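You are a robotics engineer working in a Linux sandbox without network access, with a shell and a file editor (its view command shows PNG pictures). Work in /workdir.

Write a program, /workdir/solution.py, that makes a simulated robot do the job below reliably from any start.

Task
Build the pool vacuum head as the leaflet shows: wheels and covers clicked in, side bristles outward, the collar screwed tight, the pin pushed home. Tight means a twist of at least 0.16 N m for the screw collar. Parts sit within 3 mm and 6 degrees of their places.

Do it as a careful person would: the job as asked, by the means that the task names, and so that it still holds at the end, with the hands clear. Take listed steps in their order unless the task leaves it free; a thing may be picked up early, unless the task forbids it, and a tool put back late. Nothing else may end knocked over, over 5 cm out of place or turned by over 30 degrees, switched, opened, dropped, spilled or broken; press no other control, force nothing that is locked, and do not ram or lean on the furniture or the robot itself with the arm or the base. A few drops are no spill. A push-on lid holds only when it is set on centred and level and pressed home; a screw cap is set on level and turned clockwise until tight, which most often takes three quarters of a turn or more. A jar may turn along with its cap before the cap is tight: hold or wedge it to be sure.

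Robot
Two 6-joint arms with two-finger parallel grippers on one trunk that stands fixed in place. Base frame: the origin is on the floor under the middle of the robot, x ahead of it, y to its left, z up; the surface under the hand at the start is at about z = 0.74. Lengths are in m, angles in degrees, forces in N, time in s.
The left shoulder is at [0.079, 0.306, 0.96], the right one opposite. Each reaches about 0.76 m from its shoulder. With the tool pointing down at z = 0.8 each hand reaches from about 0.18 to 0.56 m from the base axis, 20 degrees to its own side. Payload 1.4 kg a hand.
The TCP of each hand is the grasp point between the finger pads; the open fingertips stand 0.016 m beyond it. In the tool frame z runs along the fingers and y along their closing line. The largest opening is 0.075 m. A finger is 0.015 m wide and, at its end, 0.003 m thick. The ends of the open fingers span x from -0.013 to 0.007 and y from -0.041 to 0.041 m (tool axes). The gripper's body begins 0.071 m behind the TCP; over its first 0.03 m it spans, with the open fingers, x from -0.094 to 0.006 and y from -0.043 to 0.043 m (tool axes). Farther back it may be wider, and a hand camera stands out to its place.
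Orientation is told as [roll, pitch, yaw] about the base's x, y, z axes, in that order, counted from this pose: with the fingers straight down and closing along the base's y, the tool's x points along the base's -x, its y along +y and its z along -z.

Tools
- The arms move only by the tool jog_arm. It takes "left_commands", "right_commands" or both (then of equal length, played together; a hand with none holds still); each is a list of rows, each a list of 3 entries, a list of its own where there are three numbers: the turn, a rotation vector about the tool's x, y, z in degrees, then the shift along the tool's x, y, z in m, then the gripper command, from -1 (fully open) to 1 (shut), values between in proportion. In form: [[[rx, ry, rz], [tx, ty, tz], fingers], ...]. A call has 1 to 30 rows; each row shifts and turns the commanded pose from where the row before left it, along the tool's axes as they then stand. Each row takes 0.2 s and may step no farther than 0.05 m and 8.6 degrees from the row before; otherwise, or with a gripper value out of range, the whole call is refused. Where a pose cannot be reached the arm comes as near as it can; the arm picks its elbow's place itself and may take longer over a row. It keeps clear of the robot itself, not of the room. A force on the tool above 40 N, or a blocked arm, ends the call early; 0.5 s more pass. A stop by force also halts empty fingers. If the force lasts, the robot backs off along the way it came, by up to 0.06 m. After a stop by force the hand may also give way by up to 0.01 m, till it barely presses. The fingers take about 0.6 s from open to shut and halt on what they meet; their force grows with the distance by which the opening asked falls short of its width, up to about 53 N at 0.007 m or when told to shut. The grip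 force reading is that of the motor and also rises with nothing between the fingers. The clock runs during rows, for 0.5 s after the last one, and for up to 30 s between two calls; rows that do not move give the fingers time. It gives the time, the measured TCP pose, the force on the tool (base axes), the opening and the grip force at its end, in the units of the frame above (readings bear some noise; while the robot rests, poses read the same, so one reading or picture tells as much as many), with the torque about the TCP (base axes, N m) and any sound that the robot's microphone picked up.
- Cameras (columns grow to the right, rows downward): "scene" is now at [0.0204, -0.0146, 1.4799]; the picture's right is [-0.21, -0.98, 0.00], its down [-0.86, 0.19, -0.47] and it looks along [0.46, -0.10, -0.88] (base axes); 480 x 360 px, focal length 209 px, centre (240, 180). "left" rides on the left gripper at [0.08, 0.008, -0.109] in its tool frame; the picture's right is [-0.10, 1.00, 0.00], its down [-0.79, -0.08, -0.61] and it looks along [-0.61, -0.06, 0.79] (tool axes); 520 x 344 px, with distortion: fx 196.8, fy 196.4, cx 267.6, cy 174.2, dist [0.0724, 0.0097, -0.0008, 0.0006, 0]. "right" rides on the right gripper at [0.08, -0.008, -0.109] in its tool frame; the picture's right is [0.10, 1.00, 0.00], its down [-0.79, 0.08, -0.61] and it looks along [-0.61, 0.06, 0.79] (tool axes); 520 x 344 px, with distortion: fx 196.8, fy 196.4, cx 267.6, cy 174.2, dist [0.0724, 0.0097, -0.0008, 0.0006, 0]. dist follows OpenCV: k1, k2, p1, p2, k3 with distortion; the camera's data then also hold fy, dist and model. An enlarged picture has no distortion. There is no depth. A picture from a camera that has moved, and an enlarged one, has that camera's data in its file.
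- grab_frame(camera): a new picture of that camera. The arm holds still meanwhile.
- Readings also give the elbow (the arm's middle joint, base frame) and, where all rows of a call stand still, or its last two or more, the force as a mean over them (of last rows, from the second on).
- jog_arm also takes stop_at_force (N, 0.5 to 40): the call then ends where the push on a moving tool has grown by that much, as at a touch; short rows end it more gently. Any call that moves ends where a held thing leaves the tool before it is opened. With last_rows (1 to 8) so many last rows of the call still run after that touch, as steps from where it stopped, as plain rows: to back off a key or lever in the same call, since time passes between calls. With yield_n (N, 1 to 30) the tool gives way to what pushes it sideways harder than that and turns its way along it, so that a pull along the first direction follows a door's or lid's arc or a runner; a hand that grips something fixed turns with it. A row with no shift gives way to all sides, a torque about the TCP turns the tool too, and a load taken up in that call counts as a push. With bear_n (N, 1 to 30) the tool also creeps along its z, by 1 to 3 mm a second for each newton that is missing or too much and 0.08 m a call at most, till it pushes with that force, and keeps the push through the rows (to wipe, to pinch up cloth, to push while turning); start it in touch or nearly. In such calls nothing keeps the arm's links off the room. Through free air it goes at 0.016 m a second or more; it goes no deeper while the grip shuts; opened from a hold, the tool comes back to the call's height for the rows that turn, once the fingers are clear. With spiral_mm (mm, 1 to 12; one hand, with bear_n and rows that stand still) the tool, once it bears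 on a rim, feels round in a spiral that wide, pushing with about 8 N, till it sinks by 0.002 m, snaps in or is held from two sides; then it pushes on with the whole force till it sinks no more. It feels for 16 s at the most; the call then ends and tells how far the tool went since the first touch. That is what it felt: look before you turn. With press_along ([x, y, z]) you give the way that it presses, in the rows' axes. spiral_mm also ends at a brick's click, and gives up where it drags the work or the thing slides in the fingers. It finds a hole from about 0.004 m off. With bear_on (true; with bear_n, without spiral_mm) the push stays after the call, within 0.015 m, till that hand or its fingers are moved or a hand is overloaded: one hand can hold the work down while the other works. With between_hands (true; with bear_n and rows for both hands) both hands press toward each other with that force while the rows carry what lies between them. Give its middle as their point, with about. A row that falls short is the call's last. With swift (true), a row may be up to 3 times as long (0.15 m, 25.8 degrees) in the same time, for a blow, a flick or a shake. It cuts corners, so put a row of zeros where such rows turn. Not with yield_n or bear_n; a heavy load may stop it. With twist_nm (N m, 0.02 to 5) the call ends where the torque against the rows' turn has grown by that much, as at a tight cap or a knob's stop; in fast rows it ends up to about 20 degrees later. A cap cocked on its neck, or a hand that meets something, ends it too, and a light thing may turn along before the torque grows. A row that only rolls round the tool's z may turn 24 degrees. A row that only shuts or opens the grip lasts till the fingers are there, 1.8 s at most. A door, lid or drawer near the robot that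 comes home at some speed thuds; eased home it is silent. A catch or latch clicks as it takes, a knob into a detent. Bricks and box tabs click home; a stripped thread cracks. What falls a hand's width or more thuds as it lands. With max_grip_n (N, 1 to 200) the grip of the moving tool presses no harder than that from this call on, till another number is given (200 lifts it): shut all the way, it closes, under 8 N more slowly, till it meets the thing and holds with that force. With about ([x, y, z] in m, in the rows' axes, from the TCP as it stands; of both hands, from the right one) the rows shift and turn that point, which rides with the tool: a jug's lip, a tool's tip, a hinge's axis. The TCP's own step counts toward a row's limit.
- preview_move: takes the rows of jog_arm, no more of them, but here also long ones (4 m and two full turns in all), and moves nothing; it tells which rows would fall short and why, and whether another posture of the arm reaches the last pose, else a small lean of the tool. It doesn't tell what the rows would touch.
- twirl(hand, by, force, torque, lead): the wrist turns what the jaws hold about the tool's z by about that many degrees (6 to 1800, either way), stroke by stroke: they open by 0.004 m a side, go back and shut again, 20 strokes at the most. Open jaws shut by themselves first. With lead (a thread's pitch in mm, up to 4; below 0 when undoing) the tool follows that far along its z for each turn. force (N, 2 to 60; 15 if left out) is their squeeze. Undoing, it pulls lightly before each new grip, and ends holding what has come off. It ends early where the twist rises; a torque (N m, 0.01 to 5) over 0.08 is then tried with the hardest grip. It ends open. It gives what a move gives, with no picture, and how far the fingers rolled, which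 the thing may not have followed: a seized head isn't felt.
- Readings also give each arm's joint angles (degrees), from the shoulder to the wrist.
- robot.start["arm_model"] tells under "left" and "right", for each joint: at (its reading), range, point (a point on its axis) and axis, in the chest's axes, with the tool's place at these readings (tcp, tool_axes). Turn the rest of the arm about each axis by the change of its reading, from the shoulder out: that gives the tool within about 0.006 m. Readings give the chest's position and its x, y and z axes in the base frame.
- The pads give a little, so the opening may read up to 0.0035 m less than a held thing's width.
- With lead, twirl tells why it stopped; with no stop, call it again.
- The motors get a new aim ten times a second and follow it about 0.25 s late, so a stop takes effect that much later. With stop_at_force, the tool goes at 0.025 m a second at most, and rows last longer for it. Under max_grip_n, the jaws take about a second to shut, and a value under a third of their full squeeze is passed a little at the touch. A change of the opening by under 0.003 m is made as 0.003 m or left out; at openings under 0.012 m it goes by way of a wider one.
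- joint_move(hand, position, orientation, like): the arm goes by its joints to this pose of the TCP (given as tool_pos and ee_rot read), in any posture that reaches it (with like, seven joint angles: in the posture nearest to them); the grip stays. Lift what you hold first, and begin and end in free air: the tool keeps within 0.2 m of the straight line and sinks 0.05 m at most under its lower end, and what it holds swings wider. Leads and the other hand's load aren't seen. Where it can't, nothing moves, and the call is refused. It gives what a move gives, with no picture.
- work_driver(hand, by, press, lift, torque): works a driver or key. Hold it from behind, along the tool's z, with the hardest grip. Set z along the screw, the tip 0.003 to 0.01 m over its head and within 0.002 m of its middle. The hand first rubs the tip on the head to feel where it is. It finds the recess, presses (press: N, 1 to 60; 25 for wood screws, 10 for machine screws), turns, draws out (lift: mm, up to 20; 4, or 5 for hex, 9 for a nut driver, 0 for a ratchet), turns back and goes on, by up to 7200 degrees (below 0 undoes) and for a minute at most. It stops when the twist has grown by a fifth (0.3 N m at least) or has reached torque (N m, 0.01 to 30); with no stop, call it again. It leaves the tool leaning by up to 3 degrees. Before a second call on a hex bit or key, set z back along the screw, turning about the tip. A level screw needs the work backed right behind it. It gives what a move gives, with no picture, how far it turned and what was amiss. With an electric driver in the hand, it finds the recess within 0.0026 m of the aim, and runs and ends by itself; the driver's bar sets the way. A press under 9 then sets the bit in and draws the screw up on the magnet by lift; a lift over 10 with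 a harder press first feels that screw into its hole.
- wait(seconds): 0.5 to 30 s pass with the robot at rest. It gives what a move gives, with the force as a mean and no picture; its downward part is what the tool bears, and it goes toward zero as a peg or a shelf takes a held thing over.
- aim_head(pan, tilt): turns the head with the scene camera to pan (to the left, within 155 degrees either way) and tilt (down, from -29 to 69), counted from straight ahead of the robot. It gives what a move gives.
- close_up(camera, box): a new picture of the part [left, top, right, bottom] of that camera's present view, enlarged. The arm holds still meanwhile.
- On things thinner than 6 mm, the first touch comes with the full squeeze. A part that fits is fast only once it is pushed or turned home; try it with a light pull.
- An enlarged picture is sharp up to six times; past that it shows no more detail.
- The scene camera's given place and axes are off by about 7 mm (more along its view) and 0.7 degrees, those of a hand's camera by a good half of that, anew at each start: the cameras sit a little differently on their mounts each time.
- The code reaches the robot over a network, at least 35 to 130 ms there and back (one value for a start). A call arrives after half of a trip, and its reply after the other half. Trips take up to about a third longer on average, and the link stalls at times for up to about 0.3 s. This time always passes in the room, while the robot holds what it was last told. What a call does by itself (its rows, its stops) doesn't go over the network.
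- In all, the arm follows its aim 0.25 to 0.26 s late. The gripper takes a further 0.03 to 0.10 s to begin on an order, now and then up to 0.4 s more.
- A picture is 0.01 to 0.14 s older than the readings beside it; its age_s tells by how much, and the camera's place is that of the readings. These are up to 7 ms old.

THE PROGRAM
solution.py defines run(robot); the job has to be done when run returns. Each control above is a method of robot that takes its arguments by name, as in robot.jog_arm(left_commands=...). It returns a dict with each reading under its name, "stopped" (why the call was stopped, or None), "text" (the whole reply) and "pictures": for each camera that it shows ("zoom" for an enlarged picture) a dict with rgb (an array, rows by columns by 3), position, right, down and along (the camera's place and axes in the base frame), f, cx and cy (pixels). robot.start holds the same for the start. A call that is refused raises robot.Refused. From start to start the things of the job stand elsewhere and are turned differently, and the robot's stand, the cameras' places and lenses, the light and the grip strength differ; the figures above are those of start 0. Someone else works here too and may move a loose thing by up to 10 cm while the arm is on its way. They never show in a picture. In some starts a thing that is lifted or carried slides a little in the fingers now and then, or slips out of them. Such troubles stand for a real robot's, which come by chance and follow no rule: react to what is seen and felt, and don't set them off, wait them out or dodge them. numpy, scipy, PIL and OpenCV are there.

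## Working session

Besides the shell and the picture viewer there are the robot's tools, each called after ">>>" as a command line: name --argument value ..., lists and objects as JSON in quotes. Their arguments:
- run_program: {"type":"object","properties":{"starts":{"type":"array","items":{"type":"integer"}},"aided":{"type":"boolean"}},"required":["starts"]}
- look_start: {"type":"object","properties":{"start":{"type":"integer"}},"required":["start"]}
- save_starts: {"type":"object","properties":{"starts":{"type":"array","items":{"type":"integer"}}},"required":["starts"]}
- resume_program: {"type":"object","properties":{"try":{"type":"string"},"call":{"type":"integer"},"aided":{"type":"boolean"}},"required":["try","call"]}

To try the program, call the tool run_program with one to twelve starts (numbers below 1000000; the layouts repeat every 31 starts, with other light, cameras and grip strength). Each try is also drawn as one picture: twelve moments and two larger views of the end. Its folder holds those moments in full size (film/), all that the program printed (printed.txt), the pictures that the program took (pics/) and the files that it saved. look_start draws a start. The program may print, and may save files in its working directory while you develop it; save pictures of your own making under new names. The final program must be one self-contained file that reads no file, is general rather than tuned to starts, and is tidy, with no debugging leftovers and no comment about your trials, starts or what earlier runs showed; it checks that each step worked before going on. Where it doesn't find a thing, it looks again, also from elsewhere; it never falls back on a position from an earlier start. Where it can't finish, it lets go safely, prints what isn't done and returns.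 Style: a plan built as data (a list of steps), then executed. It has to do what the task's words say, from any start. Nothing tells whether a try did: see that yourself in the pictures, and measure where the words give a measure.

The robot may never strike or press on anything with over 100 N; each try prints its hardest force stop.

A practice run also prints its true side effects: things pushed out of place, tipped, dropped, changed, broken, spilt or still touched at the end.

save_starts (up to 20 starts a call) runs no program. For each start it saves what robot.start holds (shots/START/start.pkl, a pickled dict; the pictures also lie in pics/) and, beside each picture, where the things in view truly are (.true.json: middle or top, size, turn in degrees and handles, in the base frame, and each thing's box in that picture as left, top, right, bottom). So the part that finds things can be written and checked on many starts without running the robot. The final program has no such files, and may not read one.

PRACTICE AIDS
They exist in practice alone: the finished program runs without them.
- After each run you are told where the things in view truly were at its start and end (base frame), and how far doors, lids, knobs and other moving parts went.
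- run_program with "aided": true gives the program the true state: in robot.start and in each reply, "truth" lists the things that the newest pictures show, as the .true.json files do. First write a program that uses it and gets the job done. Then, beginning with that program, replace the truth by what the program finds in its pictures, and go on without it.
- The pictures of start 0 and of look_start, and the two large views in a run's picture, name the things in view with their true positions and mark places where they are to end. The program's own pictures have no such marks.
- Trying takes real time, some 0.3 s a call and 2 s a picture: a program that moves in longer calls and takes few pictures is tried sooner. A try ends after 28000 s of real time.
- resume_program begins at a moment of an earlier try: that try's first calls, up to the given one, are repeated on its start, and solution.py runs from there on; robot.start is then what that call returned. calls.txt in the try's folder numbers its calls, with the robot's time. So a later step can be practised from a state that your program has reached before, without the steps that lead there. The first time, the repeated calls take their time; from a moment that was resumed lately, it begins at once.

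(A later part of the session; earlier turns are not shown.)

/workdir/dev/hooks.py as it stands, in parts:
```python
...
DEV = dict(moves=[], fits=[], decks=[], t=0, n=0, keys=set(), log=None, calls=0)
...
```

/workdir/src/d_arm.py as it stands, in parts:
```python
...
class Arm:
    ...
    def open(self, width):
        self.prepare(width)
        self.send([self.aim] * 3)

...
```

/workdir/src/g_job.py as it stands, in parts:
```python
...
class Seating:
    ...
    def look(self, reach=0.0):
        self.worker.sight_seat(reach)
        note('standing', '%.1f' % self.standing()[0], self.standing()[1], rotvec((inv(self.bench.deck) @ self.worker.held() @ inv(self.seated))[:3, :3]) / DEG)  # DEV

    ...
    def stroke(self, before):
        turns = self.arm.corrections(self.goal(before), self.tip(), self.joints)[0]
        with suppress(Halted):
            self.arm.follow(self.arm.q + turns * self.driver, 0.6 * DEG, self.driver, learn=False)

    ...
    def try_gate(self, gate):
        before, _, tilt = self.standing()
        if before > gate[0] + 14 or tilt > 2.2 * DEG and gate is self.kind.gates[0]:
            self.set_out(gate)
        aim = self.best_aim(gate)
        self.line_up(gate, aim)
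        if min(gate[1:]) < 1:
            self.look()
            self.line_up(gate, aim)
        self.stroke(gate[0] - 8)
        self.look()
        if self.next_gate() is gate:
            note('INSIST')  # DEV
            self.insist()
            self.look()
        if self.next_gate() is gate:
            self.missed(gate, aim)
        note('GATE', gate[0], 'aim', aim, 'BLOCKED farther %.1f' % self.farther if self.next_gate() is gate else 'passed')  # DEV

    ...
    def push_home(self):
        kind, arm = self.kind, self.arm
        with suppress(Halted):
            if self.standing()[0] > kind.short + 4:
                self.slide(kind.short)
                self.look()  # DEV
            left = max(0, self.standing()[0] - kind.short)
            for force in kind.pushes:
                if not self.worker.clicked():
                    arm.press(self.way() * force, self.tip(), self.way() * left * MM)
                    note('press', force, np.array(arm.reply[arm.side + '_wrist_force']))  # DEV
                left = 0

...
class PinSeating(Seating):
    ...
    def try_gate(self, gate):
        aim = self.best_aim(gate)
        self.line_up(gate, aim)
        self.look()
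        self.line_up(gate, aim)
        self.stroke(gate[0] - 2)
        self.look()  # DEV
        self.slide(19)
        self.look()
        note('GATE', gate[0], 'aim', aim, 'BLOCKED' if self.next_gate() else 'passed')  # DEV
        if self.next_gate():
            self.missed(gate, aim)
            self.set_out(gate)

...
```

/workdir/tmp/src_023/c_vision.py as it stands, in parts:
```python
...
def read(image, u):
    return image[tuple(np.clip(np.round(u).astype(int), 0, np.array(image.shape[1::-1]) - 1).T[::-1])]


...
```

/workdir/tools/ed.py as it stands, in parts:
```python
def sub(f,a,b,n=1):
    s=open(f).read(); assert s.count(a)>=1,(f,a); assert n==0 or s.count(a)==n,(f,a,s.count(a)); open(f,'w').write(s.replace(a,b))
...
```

```bash
cd /workdir; cat src/b_models.py
```

```text
# ---------------------------------------------------------------- the things, in mm

PLATE = 16 * MM
SIGNS = (-1, 1)
CORNERS = [(1, 1), (1, -1), (-1, 1), (-1, -1)]


def oblong(x, y, half_x, half_y, z):
    return [(x + a * half_x, y + b * half_y, z) for a, b in ((-1, -1), (1, -1), (1, 1), (-1, 1))]


def wall(shape, axis, inner, side, span, thick, high, bevel):
    """A wall along an axis, from `inner` outward to that side, with a lead-in on its inner top edge."""
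    outer = inner + side * thick
    section = [(inner, 0), (outer, 0), (outer, high), (inner + side * bevel, high), (inner, high - 1.5 * bevel)]
    shape.prism(section if axis == 'x' else [(v, u) for u, v in section], axis, *span)


def plate_shape():
    s = Shape()
    s.loop(oblong(0, 0, 75, 180, 0))
    s.box((-75, 75), (-180, 180), (-5.6, 0), False)
    for a, b in CORNERS:
        s.loop(oblong(36 * a, 134 * b, 21.5, 8.5, 0))
    return s


def deck_shape():
    s = plate_shape()
    s.loop(oblong(0, 0, 75, 180, -5.6))
    for a, b in CORNERS:
        x, slot, frame = 36 * a, 134 * b, 77 * b
        for c in SIGNS:
            wall(s, 'x', slot + 17.2 * c, c, (x - 8.05, x + 8.05), 4.25, 10.6, 1.6)
            for d in SIGNS:
                wall(s, 'y', x + 3.8 * d, d, (slot + 8.9 * c, slot + 17.4 * c), 4.25, 10.6, 1.6)
            wall(s, 'x', frame + 27.4 * c, c, (x - 18.7, x + 18.7), 3.3, 5, 1.3)
            wall(s, 'y', x + 15.4 * c, c, (frame - 27.4, frame + 27.4), 3.3, 5, 1.3)
    for c in SIGNS:
        s.box((-22, 22), (169 * c - 1.95, 169 * c + 1.95), (0, 17.2))
        s.box((54 + 11.67 * c, 54 + 14.17 * c), (-12.3, 12.3), (0, 15.6))
        s.rim(4.4, 5.9 * c, 'y', (34.2, 54))
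    s.box((43.2, 64.8), (-5.9, 5.9), (0, 43.85))
    s.box((48.4, 59.6), (18.7, 22.25), (0, 39.65))
    s.drum(21.85, 0, 16, rims=(0,))
    s.drum(22.1, 16, 29.7, rims=(1,))
    s.drum(21.85, 29.7, 32.6, rims=(1,))
    s.drum(16.45, 32.6, 45.5)
    s.prism(circle(16) * 15.3, 'z', 45.5, 47.1, False)
    s.rim(15.3, 47.1)
    s.rim(13.3, 47.1)
    return s


def wheel_shape():
    s = Shape()
    s.drum(20, -5.85, 5.85, 'y')
    s.prism(circle(16) * 18.8, 'y', -7.06, 7.06, False)
    s.drum(3.5, -17.4, 17.4, 'y')
    for c in SIGNS:
        s.rim(15.9, 7.06 * c, 'y')
        s.rim(18.8, 7.06 * c, 'y')
    return s


def block_shape(x, y, z):
    s = Shape()
    s.box((-x, x), (-y, y), (-z, z))
    return s


def weight_shape():
    s = block_shape(14.8, 26.8, 8.45)
    for c in SIGNS:
        s.path([(4.8 * c, -10, 8.45), (4.8 * c, 10, 8.45)])
    return s


def brush_shape():
    s = block_shape(28.5, 8.33, 11.84)
    s.box((-25.55, 25.55), (8.33, 21.2), (-8.5, 1.5))
    s.loop(oblong(0, 0, 22.3, 2.3, -11.84))
    return s


def ring_shape():
    s = Shape()
    s.drum(21.5, -1.8, 1.8, bore=16.93)
    for c in SIGNS:
        s.rim(16.93, 1.8 * c)
    return s


def swivel_shape():
    s = Shape()
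    s.drum(21.3, -29, -27)
    s.drum(19.2, -27, 27, rims=(0,))
    s.prism(circle(16) * 18.3, 'z', 27, 29, False)
    s.rim(18.3, 29)
    s.rim(15.9, 29)
    return s


def collar_shape():
    s = Shape()
    s.drum(27.5, -11.9, 11.9)
    s.rim(19.9, 11.9)
    return s


def fork_shape():
    s = Shape()
    s.drum(14, -8.5, 62)
    s.rim(11.3, 62)
    s.box((-10.8, 10.8), (-12.3, 12.3), (-16.7, -8.5))
    for c in SIGNS:
        s.box((-10.8, 10.8), (6.5 * c, 12.3 * c), (-62, -16.7))
        s.rim(4.35, 12.3 * c, 'y', (-27.7, 0))
    return s


def pin_shape():
    s = block_shape(7.8, 9.7, 7.8)
    s.drum(3.95, 9.7, 38, 'y')
    s.prism(circle(16) * 2.4, 'y', 38, 39.5, False)
    s.rim(2.4, 39.5, 'y')
    return s


def stand_shape():
    s = Shape()
    s.box((-27, 27), (-27, 27), (0, 3))
    s.box((-30, 30), (-9, 9), (3, 14))
    return s


def tray_shape():
    s = Shape()
    s.box((-135, 135), (-26, 26), (0, 3))
    for x in (-100, -33, 33, 100):
        s.box((x - 19, x + 19), (-11, 11), (3, 9))
    return s


def finger_shape(opening):
    """The fingers in the tool frame: their solids, and their outline as the hand's camera sees it."""
    s = Shape()
    knuckle = [(8.2, 0, -12.3), (8.2, 7.4, -12.3), (-29, 0, -12.3), (-29, 4, -12.3)]
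    for c in SIGNS:
        def placed(points):
            return [(x, c * (opening / MM / 2 + thick), z) for x, thick, z in points]
        s.solid(placed([(7, 0, 16), (7.8, 2.6, 15.7), (-3.5, 0, 16), (-3.5, 2.6, 15.7), *knuckle]))
        s.solid(placed([(8.5, 22, -47.6), (8.5, 1, -66), (8.5, 22, -66), (-60, 2, -47), (-60, 12, -66), *knuckle]))
        s.path(placed([(-45.4, 2.1, -30), (-16.1, 0.1, 1.7), (-3.45, 0.1, 15.9), (7, 0.1, 16), (7.8, 2.58, 15.7),
                       (8.2, 7.42, -12.3), (8.5, 22, -47.6)]))
    return s


def hand_shape(opening):
    s = finger_shape(opening)
    s.box((-94, 8), (-47, 47), (-135, -66), False)
    return s


def spins(axis, degrees):
    return [rot(np.eye(3)['xyz'.index(axis)] * a * DEG) for a in degrees]


def seat(x, y, z, yaw=0):
    return pose(np.array([x, y, z]) * MM, rz(yaw * DEG))


@dataclass
class Pinch:
    """A way to hold a part: the fingertips' place and the tool's axes in the part's frame."""
    tool: np.ndarray
    width: float
    cost: float
    fits: bool


def pinches(at, width, headings, leans=range(-30, 51, 10), cost=0.0, fits=True, frame=np.eye(3)):
    """Holds from above at that point, closing along the y of each heading; `fits` if they serve at the seat."""
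    return [Pinch(pose(np.array(at) * MM, frame @ rz(h * DEG) @ ry(-a * DEG) @ DOWN) @ pose(-FINGERTIPS),
                  width * MM, cost, fits) for h in headings for a in leans]


@dataclass(eq=False)
class Kind:
    name: str
    shape: Shape
    tone: str
    period: int                                         # yaw after which it looks the same; 0 if round
    plain: float                                        # the rating at which a picture plainly shows it
    pinches: list = ()
    seats: list = ()                                    # its places in the deck's frame
    gates: tuple = ()                                   # narrows: mm before the seat, and the play to either side
    nose: float = 0                                     # mm from its origin to what leads through the gates
    pushes: tuple = (6,)                                # N with which it is pushed home, in turn
    clicks: bool = False
    squeeze: float = 50
    same: list = (np.eye(3),)                           # turns that leave it as it is
    either: list = None                                 # those of them that the hand may have at the seat
    rests: list = (np.eye(3),)                          # the ways it can lie
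    inward: tuple = (0, 0, -1)
    floor: float = 0.0                                  # the height of what it lies on at first
    short: float = 0                                    # mm before the seat at which it is let go
    weight: float = 0.2
    aim: float = 1.5                                    # mm by which the fingers may miss their place on it
    farther: float = 0                                  # mm by which its rounded edges make it look farther away
    proud: float = 2.5                                  # mm by which it may stand before its seat when let go
    zoom: float = 2.2
    tilt: float = 0                                     # degrees by which it leans ahead on its way into the seat

    def entering(self, seat):
        pivot = UP * (20 - self.nose) * MM
        return seat @ pose(pivot, ry(self.tilt * DEG)) @ pose(-pivot)

    def top(self, T):
        return apply(T, np.vstack(self.shape.corners))[:, 2].max()

    def bottom(self, T):
        return apply(T, np.vstack(self.shape.corners))[:, 2].min()

    def lying(self, R, x, y, floor=None):
        floor = self.floor if floor is None else floor
        return pose((x, y, TABLE + floor - (np.vstack(self.shape.corners) @ R[2]).min()), R)

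    def settled(self, T):
        """The pose T, tilted to the nearest of the ways to lie."""
        up = T[2, :3]
        rests = [S @ R[2] for R in self.rests for S in self.same] + [*np.eye(3), *-np.eye(3)]
        return turned(T, turn_onto(T[:3, :3] @ max(rests, key=lambda rest: rest @ up), UP))

    def like(self, T, other):
        """Of the poses that look the same as T, the one turned most like the other."""
        twins = HALF if self.period == 180 and len(self.same) == 1 else self.same
        return pose(T[:3, 3], min((T[:3, :3] @ S for S in twins), key=lambda R: angle(R.T @ other[:3, :3])))

    def guesses(self, x, y, step=15):
        return [self.lying(rz(a * DEG) @ R, x, y) for i, R in enumerate(self.rests)
                for a in range(0, 360 if i else max(1, self.period), step)]

    def tumbles(self):
        """Rotations that cover all the ways in which it may have fallen."""
        ups = []
        for up in map(unit, grid(*[[1e-6, -1, 1, -0.4, 0.4]] * 3)[1:]):
            if all(up @ S @ other < 0.96 for other in ups for S in self.same):
                ups.append(up)
        return [rz(a * DEG) @ turn_onto(up, UP) for up in ups for a in range(0, 360, 18)]

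    def attitudes(self):
        """More ways to set it down: tilted, so that it falls upright, or on another of its sides."""
        x, y, z = np.ptp(np.vstack(self.shape.corners), axis=0)
        tilt = min(20, np.arctan(min(x, y) / z) / 2 / DEG)
        tilts = (tilt, -tilt)[:1 + (self.period == 360)]
        long, short = 'xy' if x > y else 'yx'
        return spins(long, (*tilts, 90, 90 + tilt / 2, 180)) + spins(short, (*tilts, 90))

    def rolled_pinches(self):
        """Holds from all round, by which it is righted after a fall."""
        widths = {h: p.width / MM for p in self.pinches for h in range(0, self.period or 90, 90)
                  if abs(rz(h * DEG)[:, 1] @ p.tool[:3, 1]) > 0.99}
        middle, leans = (0, 0, 30 * (self is FORK)), range(-180, 180, 12)
        height = np.ptp(np.vstack(self.shape.corners)[:, 2]) / MM
        holds = [p for h, width in widths.items() for p in pinches(middle, width, [h], leans, 1.5, False)]
        if 10 < height < 30:
            holds += pinches(middle, height, [0], leans[::2], 2.5, False, rx(90 * DEG))
        return holds


FINGERTIPS = np.array([1.5, 0, 11]) * MM
BRUSH_ROWS = [(grid(np.linspace(-23, 23, 29), [y], [z]) * MM, y > 9) for y, z in (     # and whether they are bristly
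    (12, 1.5), (17, 1.5), (21.2, -0.8), (21.2, -6.2), (12, -8.5), (17, -8.5), (-8.33, -7), (-8.33, -1), (-3, 11.84))]
ROUND, HALF = spins('z', range(0, 360, 15)), spins('z', (0, 180))
FLIPS = HALF + spins('x', [180]) + spins('y', [180])

DECK = Kind('deck', deck_shape(), 'blue', 360, 1.3, floor=PLATE - 5.6 * MM)
DECK_PLATE = plate_shape()
TRAY = Kind('tray', tray_shape(), 'card', 180, 1.3)
STAND = Kind('stand', stand_shape(), 'card', 180, 1.1)
WHEEL = Kind('wheel', wheel_shape(), 'white', 180, 0.95,
             pinches((0, 0, 15), 14.1, [0]) + pinches((0, 0, 0), 40, [90], range(-90, 91, 10), 1, False),
             [seat(36 * a, 134 * b, 4.3) for a, b in CORNERS], [(26.3, 4, 1.8), (16.5, 4, 1.4), (10, 1.9, 1.4)],
             pushes=(10, 20), clicks=True, same=[S @ H for S in spins('y', range(0, 360, 15)) for H in HALF],
             either=HALF, rests=[np.eye(3), rx(56 * DEG)], farther=-1.2)
WEIGHT = Kind('weight', weight_shape(), 'grey', 180, 1.35,
              pinches((0, 0, 5.5), 29.6, [90]) + pinches((0, 0, 5.5), 53.6, [0], cost=1),
              [seat(36 * a, 77 * b, 8.45) for a, b in CORNERS], [(5, 1.4, 1.4)], 8.45, weight=2.2, same=HALF,
              farther=-1, proud=1.2)
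COVER = Kind('cover', block_shape(18.4, 30.5, 7.5), 'yellow', 180, 1.5,
             pinches((0, 0, 3.5), 36.8, [90]) + pinches((0, 0, 3.5), 61, [0], cost=1.5),
             [seat(36 * a, 77 * b, 12.5) for a, b in CORNERS], [(11.9, 0.55, 0.55)], 7.5, pushes=(10, 20), clicks=True,
             squeeze=40, same=HALF, farther=1.3)
BRUSH = Kind('brush', brush_shape(), 'dark', 360, 1.45,
             pinches((0, 0, 4), 57, [90, 270]) + pinches((0, 0, 9.5), 16.7, [0, 180], cost=0.7),
             [seat(0, 169, 11.84), seat(0, -169, 11.84, 180)], [(20, 0.6, 1.2)], 11.84, pushes=(10, 18), farther=-1)
RING = Kind('ring', ring_shape(), 'red', 0, 1.4,
            pinches((0, 0, 3), 43, [0], range(-20, 41, 10)) + pinches((0, 0, 4.8), 43, [0], range(-10, 11, 10), 2),
            [seat(0, 0, 36)], [(12.9, 1.3, 1.3)], 1.8, pushes=(), squeeze=10, same=ROUND, short=2, aim=0.8, proud=4,
            floor=14 * MM)
SWIVEL = Kind('swivel', swivel_shape(), 'white', 0, 0.95, pinches((0, 0, 12), 38.4, [0]),
              [seat(0, 0, 67.8)], [(8.4, 1.3, 1.3)], 29, squeeze=30, same=ROUND)
COLLAR = Kind('collar', collar_shape(), 'dark', 0, 1.45, pinches((0, 0, 3), 55, [0], range(-10, 41, 10)),
              [seat(0, 0, 35.2)], [(73.5, 3, 3), (50, 1.4, 1.4)], pushes=(4,), squeeze=30, same=ROUND, short=8, proud=11)
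FORK = Kind('fork', fork_shape(), 'white', 180, 0.85,       # from ahead, the swivel would hide its seat
            pinches((0, 0, 30), 28, (45, 135)) + pinches((0, 0, 30), 28, (60, 120), cost=0.4)
            + pinches((0, 0, 30), 28, (75, 90, 105), cost=1.2) + pinches((0, 0, 30), 28, (-25, 0, 25), fits=False),
            [seat(54, 0, 62)], [(45.2, 2, 0.35), (14.5, 1.5, 3)], 62, same=HALF, zoom=2.0, tilt=7)
PIN = Kind('pin', pin_shape(), 'orange', 360, 1.4,          # the more the hand leans, the less the pin's tip shows
           [pinches((0, -4, 3.5), 15.6, [90], [lean], 0.25 * (lean - 36))[0] for lean in (36, 39, 42)]
           + pinches((0, 0, 3), 15.6, [90, 270], fits=False),
           [seat(54, -21.8, 34.2)], [(29, 1.5, 1.5)], 39.5, inward=(0, 1, 0), short=12, proud=21, farther=2.5, zoom=2.6)
PARTS = [WHEEL, WEIGHT, COVER, BRUSH, RING, SWIVEL, COLLAR, FORK, PIN]
```

```bash
cd /workdir; for r in 124 127 128 129; do echo == $r; awk '/TRIAL pin 0/{p=1} /STEP 21/{p=0} p' runs/024_start$r/log.txt | grep -E "standing|GATE|TRIAL|RESULT|trim" | sed -E 's/ +/ /g; s/\[ /[/g; s/\. /.0 /g' | cut -c1-110 | head -48; done
```

```text
== 124
 634 1035 TRIAL pin 0
 638 1040 standing 39.8 [4.3 110.6] [-0.1 1.3 -0.2]
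 641 1044 standing 37.2 [3.6 1.1] [0.3 -0.6 -1.1]
 642 1046 trim 1 [2.2 -0.4 0.0 -0.4 0.0 0.2]
 643 1046 standing 38.6 [2.8 0.0 ] [0.3 -0.5 -1.0 ]
 648 1053 trim 5 [1.6 -0.4 0.0 0.0 0.0 0.5]
 650 1055 standing 33.6 [2.0 -1.1] [0.1 -1.0 -0.1]
 652 1057 standing 33.3 [2.3 -0.9] [-0.7 0.1 -1.5]
 652 1057 GATE 29 aim [0.0 0.] BLOCKED
 655 1059 standing 36.8 [4.7 1.4] [-0.2 -0.0 -1.6]
 662 1069 trim 7 [1.0 -0.1 0.0 0.3 0.0 -0.2]
 663 1069 standing 37.2 [3.0 -0.1] [-0.3 0.3 -1.6]
 663 1069 trim 0 [1.9 -0.0 0.0 -0.1 0.0 -0.2]
 665 1072 standing 26.7 [-1.1 -1.6] [-1.8 0.6 -0.0 ]
 667 1074 standing 20.6 [0.0 -1.] [-0.6 -0.1 0.1]
 667 1074 GATE 29 aim [-0.2 0.0 ] passed
 670 1078 standing 6.4 [-0.4 -0.7] [-1.0 0.0 0.]
 672 1079 standing 6.6 [-0.4 -0.7] [-1.1 0.1 0.1]
 672 1079 RESULT pin [29, 29] 6.6 [-0.4 -0.7] deck [1.7 3.5 0.4] 43
 676 1085 standing 42.2 [1.0 2.4] [1.6 0.0 -0.1]
 676 1085 TRIAL pin 1
 679 1088 standing 36.9 [2.0 -0.8] [0.2 -0.1 -1.1]
 684 1095 trim 5 [1.4 -0.1 0.0 0.4 0.0 0.1]
 685 1095 standing 37.5 [3.7 -0.1] [0.2 -0.7 -1.2]
 685 1095 trim 0 [2.2 -0.1 0.0 0.0 0.0 0.2]
 687 1097 standing 31.0 [1.1 -1.6] [-1.3 -0.6 -0.2]
 689 1099 standing 21.4 [-0.3 -0.2] [-0.4 0.0 -0.3]
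 689 1099 GATE 29 aim [0.0 0.] passed
 692 1103 standing 6.8 [-0.3 -0.1] [-0.9 -0.1 0.3]
 694 1105 standing 6.8 [-0.4 -0.1] [-0.9 -0.0 0.3]
 694 1105 RESULT pin [29] 6.8 [-0.4 -0.1] deck [0.5 1.5 0.0 ] 19
 698 1111 standing 42.2 [0.5 1.9] [1.6 -0.3 -0.6]
 703 1117 standing 41.3 [2.3 110.8] [-0.2 0.2 0.2]
 706 1121 standing 33.1 [2.3 1.1] [0.1 -0.7 -1.4]
 709 1126 trim 3 [-1.4 -0.1 0.0 0.4 0.0 0.1]
 710 1126 standing 34.7 [2.5 -0.1] [0.1 -0.9 -0.8]
 710 1126 trim 0 [-0.9 -0.0 0.0 0.0 0.0 0.1]
 712 1128 standing 31.8 [1.3 0.0 ] [0.1 -0.8 -0.6]
 714 1130 standing 20.1 [-0.5 -0.8] [-1.8 -0.3 0.1]
 714 1130 GATE 29 aim [0.0 0.] passed
 717 1134 standing 5.5 [0.8 -0.2] [-0.4 -0.1 -0.5]
== 127
 720 1273 TRIAL pin 0
 725 1282 standing 41.5 [0.5 108.3] [-1.9 0.2 -0.2]
 728 1286 standing 33.4 [5.6 2.8] [2.0 0.2 -0.6]
 730 1289 trim 2 [-2.1 0.2 0.0 0.0 0.0 0.2]
 731 1289 standing 34.7 [4.9 0.2] [1.9 0.2 -0.5]
 731 1289 trim 0 [-1.1 0.3 0.0 -0.1 0.0 0.3]
 733 1292 standing 33.6 [3.6 0.1] [1.7 0.3 -0.2]
 735 1294 standing 33.1 [2.4 -1.0 ] [-2.0 0.7 -1.5]
 735 1294 GATE 29 aim [0.0 0.] BLOCKED
 738 1296 standing 34.1 [7.5 3.2] [0.7 -0.4 -1.3]
 745 1306 trim 7 [0.1 -0.4 0.0 -0.5 0.0 -0.3]
 746 1306 standing 36.6 [4.5 -0.6] [0.2 0.5 -1.1]
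 747 1308 trim 1 [0.6 0.1 0.0 -0.1 0.0 -0.1]
 749 1310 standing 31.5 [2.0 -0.3] [0.1 0.2 -0.5]
 751 1312 standing 32.1 [3.1 -1.5] [-1.8 0.7 -2.1]
 751 1312 GATE 29 aim [0.0 0.] BLOCKED
 754 1314 standing 34.5 [6.5 -1.7] [0.1 0.0 -0.8]
 758 1321 trim 4 [-0.1 -0.3 0.0 -0.3 0.0 0.0 ]
 759 1321 standing 36.1 [4.9 0.1] [-0.1 0.5 -0.8]
 771 1338 trim 12 [0.5 0.7 0.0 0.8 0.0 0.2]
 773 1340 standing 27.6 [-0.2 -1.1] [-1.7 0.3 0.5]
 775 1342 standing 19.2 [0.2 -2.1] [-0.6 -0.0 -1.1]
 775 1342 GATE 29 aim [-0.2 0.0 ] passed
 778 1346 standing 6.8 [-0.0 -1.1] [0.1 0.4 -0.3]
 780 1348 standing 7.1 [0.0 -1.2] [0.0 0.4 -0.4]
 780 1348 RESULT pin [29, 29, 29] 7.1 [0.0 -1.2] deck [0.1 1.1 0.0 ] 75
 784 1354 standing 43.1 [-0.6 0.8] [1.6 -0.0 0.4]
 784 1354 TRIAL pin 1
 787 1356 standing 34.8 [5.6 0.7] [0.1 0.2 -1.0 ]
 795 1368 trim 8 [-1.5 -0.1 0.0 0.2 0.0 -0.1]
 796 1368 standing 36.1 [5.1 -0.0 ] [-0.0 0.5 -1.1]
 798 1371 trim 2 [0.3 0.1 0.0 -0.5 0.0 -0.1]
 800 1373 standing 33.5 [3.3 -1.1] [-0.8 -0.4 -0.8]
 802 1375 standing 33.4 [3.2 -1.1] [-1.1 0.8 -1.9]
 802 1375 GATE 29 aim [0.0 0.] BLOCKED
 805 1378 standing 35.3 [6.9 -1.2] [0.2 -0.0 -1.2]
 811 1387 trim 6 [0.4 0.3 0.0 -0.5 0.0 -0.1]
 812 1387 standing 36.5 [5.5 0.3] [-0.1 0.3 -1.2]
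 815 1391 trim 3 [0.6 0.5 0.0 -0.1 0.0 -0.1]
 817 1393 standing 26.3 [-1.2 -1.6] [-2.0 0.3 -0.4]
 819 1396 standing 21.1 [0.4 -1.3] [-0.4 0.2 -0.2]
 819 1396 GATE 29 aim [0.0 0.] passed
 822 1400 standing 7.4 [1.2 -0.5] [0.1 0.3 -0.6]
 824 1401 standing 7.4 [1.3 -0.5] [0.0 0.3 -0.5]
 824 1401 RESULT pin [29, 29] 7.4 [1.3 -0.5] deck [-0.0 1.6 0.2] 47
 828 1407 standing 42.8 [-1.3 0.6] [1.5 -0.1 0.7]
 833 1414 standing 36.3 [-0.1 110.6] [-0.0 0.5 -0.1]
 836 1418 standing 34.5 [7.5 1.1] [-0.2 -0.3 -1.2]
== 128
 647 1032 TRIAL pin 0
 651 1039 standing 43.0 [1.7 111.5] [-0.2 0.4 -0.4]
 654 1042 standing 36.2 [7.8 3.2] [0.2 -0.6 -1.0 ]
 666 1060 trim 12 [1.7 0.4 0.0 1.7 0.0 0.1]
 667 1060 standing 36.9 [5.9 0.8] [-0.0 -0.3 -0.6]
 669 1063 trim 2 [1.2 -0.0 0.0 0.3 0.0 0.3]
 671 1065 standing 34.0 [3.3 -0.1] [-0.4 -0.1 -0.2]
 673 1068 standing 33.6 [3.5 -1.0 ] [-1.1 0.3 -1.5]
 673 1068 GATE 29 aim [0.0 0.] BLOCKED
 676 1070 standing 34.2 [0.9 -4.1] [0.0 0.7 -0.7]
 688 1087 trim 12 [-2.9 -0.1 0.0 0.2 0.0 -0.1]
 689 1087 standing 34.8 [3.3 0.1] [0.4 -0.4 -0.6]
 689 1087 trim 0 [-0.8 0.1 0.0 -0.2 0.0 0.1]
 691 1090 standing 25.8 [-0.7 -2.1] [-1.8 -0.0 -0.1]
 693 1092 standing 23.6 [1.0 -1.] [-1.5 -0.3 -0.3]
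 693 1092 GATE 29 aim [0.0 0.] passed
 696 1096 standing 8.3 [0.7 -0.5] [-0.0 0.4 -0.2]
 698 1097 standing 8.3 [0.6 -0.5] [-0.0 0.5 -0.1]
 698 1097 RESULT pin [29, 29] 8.3 [0.6 -0.5] deck [-0.5 1.8 0.1] 64
 702 1103 standing 41.7 [-2.0 -1.4] [0.9 0.1 0.5]
 702 1103 TRIAL pin 1
 705 1105 standing 35.9 [7.3 3.1] [0.1 -0.6 -1.2]
 707 1109 trim 2 [2.0 -0.5 0.0 -0.3 0.0 -0.1]
 708 1109 standing 37.7 [4.2 -0.5] [-0.3 0.0 -1.1]
 709 1110 trim 1 [1.9 -0.4 0.0 -0.5 0.0 -0.1]
 711 1112 standing 32.1 [1.0 -0.3] [-0.2 0.4 -0.5]
 713 1114 standing 31.6 [1.3 -0.3] [-0.6 0.8 -1.5]
 713 1114 GATE 29 aim [0.0 0.] BLOCKED
 716 1117 standing 34.7 [1.5 -2.6] [-0.0 0.0 -0.4]
 722 1126 trim 6 [-0.9 0.2 0.0 0.1 0.0 0.2]
 723 1126 standing 34.7 [3.3 0.6] [0.1 -0.3 -0.5]
 723 1126 trim 0 [-0.9 0.4 0.0 -0.0 0.0 0.2]
 725 1128 standing 27.1 [-0.1 -1.5] [-2.3 -0.2 -0.2]
 727 1130 standing 21.5 [0.8 -1.5] [-0.5 -0.3 -0.1]
 727 1130 GATE 29 aim [-0.2 0.2] passed
 730 1134 standing 9.9 [0.2 -0.4] [0.4 0.6 -0.2]
 732 1136 standing 10.2 [0.2 -0.2] [0.5 0.6 -0.1]
 732 1136 RESULT pin [29, 29] 10.2 [0.2 -0.2] deck [-0.2 0.9 0.2] 32
 736 1142 standing 42.0 [0.7 1.8] [1.6 -0.3 0.4]
 741 1148 standing 36.9 [-0.4 110.6] [0.0 0.2 -0.1]
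 744 1152 standing 33.8 [7.8 4.6] [0.4 -0.4 -0.8]
 752 1164 trim 8 [-0.9 0.0 0.0 -0.2 0.0 -0.1]
 753 1164 standing 36.4 [3.2 0.3] [-0.0 0.4 -0.7]
 756 1169 trim 3 [0.5 0.3 0.0 0.5 0.0 0.2]
 758 1171 standing 34.0 [3.7 0.0 ] [-0.4 -0.1 -0.4]
 760 1173 standing 33.9 [3.6 -0.8] [-1.1 0.8 -1.8]
 760 1173 GATE 29 aim [0.0 0.] BLOCKED
 763 1176 standing 33.3 [4.4 -0.9] [0.5 -0.7 -0.7]
== 129
 658 1035 TRIAL pin 0
 662 1042 standing 39.0 [1.9 108.3] [0.5 0.5 0.6]
 665 1046 standing 34.9 [10.5 -0.2] [0.8 -0.3 -1.0 ]
 677 1064 trim 12 [2.1 -0.0 0.0 1.0 0.0 0.1]
 678 1064 standing 35.1 [6.3 0.3] [0.5 0.4 -0.3]
 680 1067 trim 2 [0.0 0.4 0.0 0.2 0.0 0.4]
 682 1069 standing 28.8 [0.5 -0.4] [-0.7 0.3 0.3]
 684 1071 standing 19.8 [0.0 -1.2] [-0.9 -0.3 -0.2]
 684 1071 GATE 29 aim [0.0 0.] passed
 687 1075 standing 8.1 [0.7 -0.1] [-0.2 0.2 0.0 ]
 689 1076 standing 8.2 [0.7 0.1] [0.1 0.4 -0.1]
 689 1076 RESULT pin [29] 8.2 [0.7 0.1] deck [0.1 0.3 -0.2] 41
 693 1082 standing 43.8 [1.2 -2.1] [0.4 0.3 0.0 ]
 693 1082 TRIAL pin 1
 696 1085 standing 35.8 [5.1 0.7] [0.2 0.1 -0.4]
 701 1092 trim 5 [-1.4 0.1 0.0 0.5 0.0 0.4]
 702 1092 standing 35.2 [6.3 -0.2] [0.5 -0.4 -0.4]
 709 1102 trim 7 [0.4 -0.1 0.0 0.1 0.0 0.4]
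 711 1104 standing 27.2 [-1.0 -0.7] [-1.1 -0.2 0.2]
 713 1107 standing 21.5 [0.7 -0.6] [-0.6 -0.6 -0.3]
 713 1107 GATE 29 aim [0.0 0.] passed
 716 1111 standing 7.5 [-0.1 0.2] [0.3 0.1 -0.2]
 718 1112 standing 8.1 [-0.1 0.3] [0.2 0.1 -0.1]
 718 1112 RESULT pin [29] 8.1 [-0.1 0.3] deck [1.2 -0.5 -0.1] 30
 722 1118 standing 42.8 [2.4 -1.6] [0.5 0.1 -0.1]
 727 1125 standing 36.0 [-0.5 111.0 ] [0.4 -0.1 0.1]
 730 1129 standing 32.1 [6.3 2.3] [-0.0 -0.4 -0.1]
 733 1133 trim 3 [-1.5 0.4 0.0 -0.3 0.0 0.4]
 734 1133 standing 35.2 [4.6 0.7] [-0.3 0.5 -0.2]
 741 1144 trim 7 [-1.7 0.1 0.0 0.4 0.0 0.4]
 743 1145 standing 27.2 [-0.3 -0.5] [-1.1 -0.1 -0.1]
 745 1148 standing 19.0 [0.6 -1.4] [-0.1 -0.6 0.5]
 745 1148 GATE 29 aim [0.0 0.] passed
 748 1152 standing 7.4 [0.1 0.4] [0.5 -0.2 -0.1]
```

```bash
cd /workdir; cat tools/ed.py; cat > /tmp/e1.py <<'EOF'
from ed import *
import re
s = open(G).read()
s = s.replace("self.look()  # DEV", "self.look()")
open(G, 'w').write(s)
sub(G, "self.stroke(gate[0] - 2)", "self.stroke(gate[0] - 4)")
sub(B, "[(29, 1.5, 1.5)]", "[(32.5, 1.5, 1.5)]")
EOF
cd tools; PYTHONPATH=. python /tmp/e1.py; cd ..; grep -n "# DEV" src/*.py | grep -v "note(\|dev_" ; cat dev/mock.py
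```

```text
def sub(f,a,b,n=1):
    s=open(f).read(); assert s.count(a)>=1,(f,a); assert n==0 or s.count(a)==n,(f,a,s.count(a)); open(f,'w').write(s.replace(a,b))
def between(f,a,b,new):
    s=open(f).read(); i=s.index(a); j=s.index(b,i+1) if b else len(s); open(f,'w').write(s[:i]+new+s[j:])
A,B,C,D,E,F,G,H=['/workdir/src/'+n+'.py' for n in 'a_geometry b_models c_vision d_arm e_bench f_plan g_job h_steps'.split()]
src/g_job.py:236:        d = offset(inv(arm.T) @ T, inv(arm.T) @ best[0]) / np.repeat([MM, DEG], 3)  # DEV
src/g_job.py:315:        d = offset(bench.deck, T) / np.repeat([MM, DEG], 3)  # DEV
src/h_steps.py:147:            q0, d0 = arm.T, bench.deck  # DEV
"""mock.py layouts...: runs the whole plan on an ideal robot with the vision patched out."""
from lib2 import *
import lib2, traceback
V=os.environ.get('V')
class Mock:
    class Refused(Exception): pass
    def __init__(s,st):
        s.start=pickle.load(open(f'../shots/{st%31}/start.pkl','rb')); s.r={k:v for k,v in s.start.items() if k!='pictures'}; s.r['stopped']=None; s.calls=0; s.t=0
        s.cmd={d:pose(s.r[d+'_tool_pos'],Rotation.from_euler('xyz',s.r[d+'_ee_rot'],degrees=True).as_matrix()@DOWN) for d in ('left','right')}; s.q={}; s.turned=0
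    def out(s,d):
        a=s.w.arms[d=='right']; c=a.chain.ik(s.cmd[d])-a.sag(a.q); q=s.q.get(d,c); b=a.friction.lead(np.ones(6),a.chain.levers(q))-a.friction.lead(np.zeros(6),a.chain.levers(q))
        s.q[d]=q=np.clip(q,c-abs(b),c+abs(b)); T=a.chain.fk(q)
        s.r[d+'_tool_pos']=T[:3,3]; s.r[d+'_ee_rot']=Rotation.from_matrix(T[:3,:3]@DOWN).as_euler('xyz',degrees=True)
    def jog_arm(s,left_commands=None,right_commands=None,**o):
        s.calls+=1; r={}
        for d,rows in (('left',left_commands),('right',right_commands)):
            for t,sh,f in rows or ():
                assert norm(t)<=8.6 and norm(sh)<=.05 and abs(f)<=1 and len(rows)<=30
                s.cmd[d]=s.cmd[d]@pose(sh,rot(np.array(t)*DEG)); s.out(d); s.t+=.2
                s.r[d+'_gripper_width']=(1-f)/2*WIDEST if f<1 else s.width
                if 'twist_nm' in o:
                    s.turned+=abs(t[2])
                    if s.turned>300: return dict(s.r,stopped='twist')
        s.t+=.6
        return dict(s.r)
    def joint_move(s,hand,position,orientation,like):
        s.cmd[hand]=pose(position,Rotation.from_euler('xyz',orientation,degrees=True).as_matrix()@DOWN); s.out(hand); return dict(s.r)
    def close_up(s,camera,box): return dict(pictures=dict(zoom=dict(rgb=np.full((86,130,3),128,np.uint8),f=50,cx=65,cy=43)))
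    def wait(s,seconds): return dict(s.r)
lib2.measure=lambda shape,T,*a,**k:(T,.6)
Bench.inspect=lambda *a,**k:True
Bench.sight_deck=Bench.glimpse_deck=lambda s,*a,**k:(s.deck,.5)
Worker.find_fingers=lambda s:True
Calibration.learn=lambda s,*a:s.views.append(a)
Friction.learn=lambda *a:None
_pick=Route.pick; _take=Worker.take; _press=Arm.press; _over=Bench.overview
def pick(s,*a):
    r=_pick(s,*a); R.width=r[2].width; return r
Route.pick=pick
def press(s,force,at,*a,**k):
    aim=s.aim; _press(s,force*.02,at,*a)
    if norm(force)>(30 if len(R.w.bench.fitted)%3==0 else 15): s.sounds+='snap'
Arm.press=press
def nudge(s,turns): s.follow(s.q+turns,moving=turns!=0)
Arm.nudge=nudge
Arm.resists=lambda s,w:True
_sf=Worker.sight_fitted
PINS=[]
Worker.sight_fitted=lambda s,p:(_sf(s,p),shifted(p.T,[0,-PINS.pop(0)*MM,0]) if p.kind is PIN and PINS else p.T)[1]
RELAYS=[]
_sq=Job.squeeze_pin
def sq(s,*a): R.width=.0536; _sq(s,*a)
Job.squeeze_pin=sq
_sd=Worker.set_down
def sd(s,*a): RELAYS.append(s.kind.name); return _sd(s,*a)
Worker.set_down=sd
_dn=Worker.draw_nearer
def dn(s,t):
    pull=best_pull(s.arms,t,Relief(s.bench.obstacles(t)))[2]; RELAYS.append('PULL-'+t.kind.name); sv=s.survey
    s.survey=lambda: s.bench.loose.append(Thing(t.kind,shifted(t.T,pull*.8))); _dn(s,t); del s.survey
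Worker.draw_nearer=dn
_pa=Worker.put_aside
def pa(s,t,c): _pa(s,t,c); RELAYS.append('ASIDE(%d,%d)'%tuple(s.bench.loose[-1].T[:2,3]*1e3))
Worker.put_aside=pa
_fi=ForkSeating.__init__
def fi(s,*a):
    _fi(s,*a); RELAYS.append('fork-leeway'+str([int(s.arm.chain.leeway(s.arm.calibration.rough_joints(s.goal(b)))/DEG) for b in (60,14,3)]))
ForkSeating.__init__=fi
_gv=Worker.go_to_view
def gv(s,p,*a,**k):
    r=_gv(s,p,*a,**k)
    if 'along' in k and len(PINS)==4: RELAYS.append('pinview%s'%np.round((s.arm.T@s.arm.mount)[:3,3]*1e3-p*1e3).astype(int).tolist())
    return r
Worker.go_to_view=gv
if V: lib2.note=lambda *a: print('  ',*a) if a[0] in V.split(',') or V=='all' else None
else: lib2.note=lambda *a: print('   ',*a) if a[0]=='TROUBLE' else None
for st in map(int,sys.argv[1:]):
    D=pickle.load(open(glob.glob(f'../runs/*_start{st}/scene.pkl')[0],'rb')); m=mosaic0(D); lib2.mosaic=lambda r: Picture(m,given_pose(m),.85)
    PINS[:]=[12,12,9,9,0]; R=Mock(st); w=R.w=Job(R); t0=time.time(); R.width=.05
    def over(s):
        if s.deck is None:
            f=f'../tmp/over{st}.pkl'
            if os.path.exists(f):
                s.deck,s.middle,L=pickle.load(open(f,'rb')); s.loose=[Thing(KINDS[n],T) for n,T in L]
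            else:
                _over(s); pickle.dump((s.deck,s.middle,[(t.kind.name,t.T) for t in s.loose]),open(f,'wb'))
            print(st,'missing',[k.name for k in PARTS if s.missing(k)],end=' ')
            for k in PARTS:
                if s.missing(k): s.loose.append(Thing(k,k.lying(rz(1),*(s.middle[:2]+[.22,-.27]))))
    Bench.overview=over
    try:
        for name,*step in plan():
            if V: print(name)
            tr=w.attempt(*step)
            if tr:
                print(st,'FAILED',name,repr(tr)); pickle.dump((w.bench.deck,w.bench.middle,[(t.kind.name,t.T) for t in w.bench.loose],[(t.kind.name,t.T) for t in w.bench.fitted]),open(f'../tmp/fail{st}.pkl','wb')); break
    except Exception: traceback.print_exc()
    print(st,'calls',R.calls,'time %.0f'%R.t,'cpu %.0f'%(time.time()-t0),'relays',*RELAYS,flush=True); RELAYS.clear()
```

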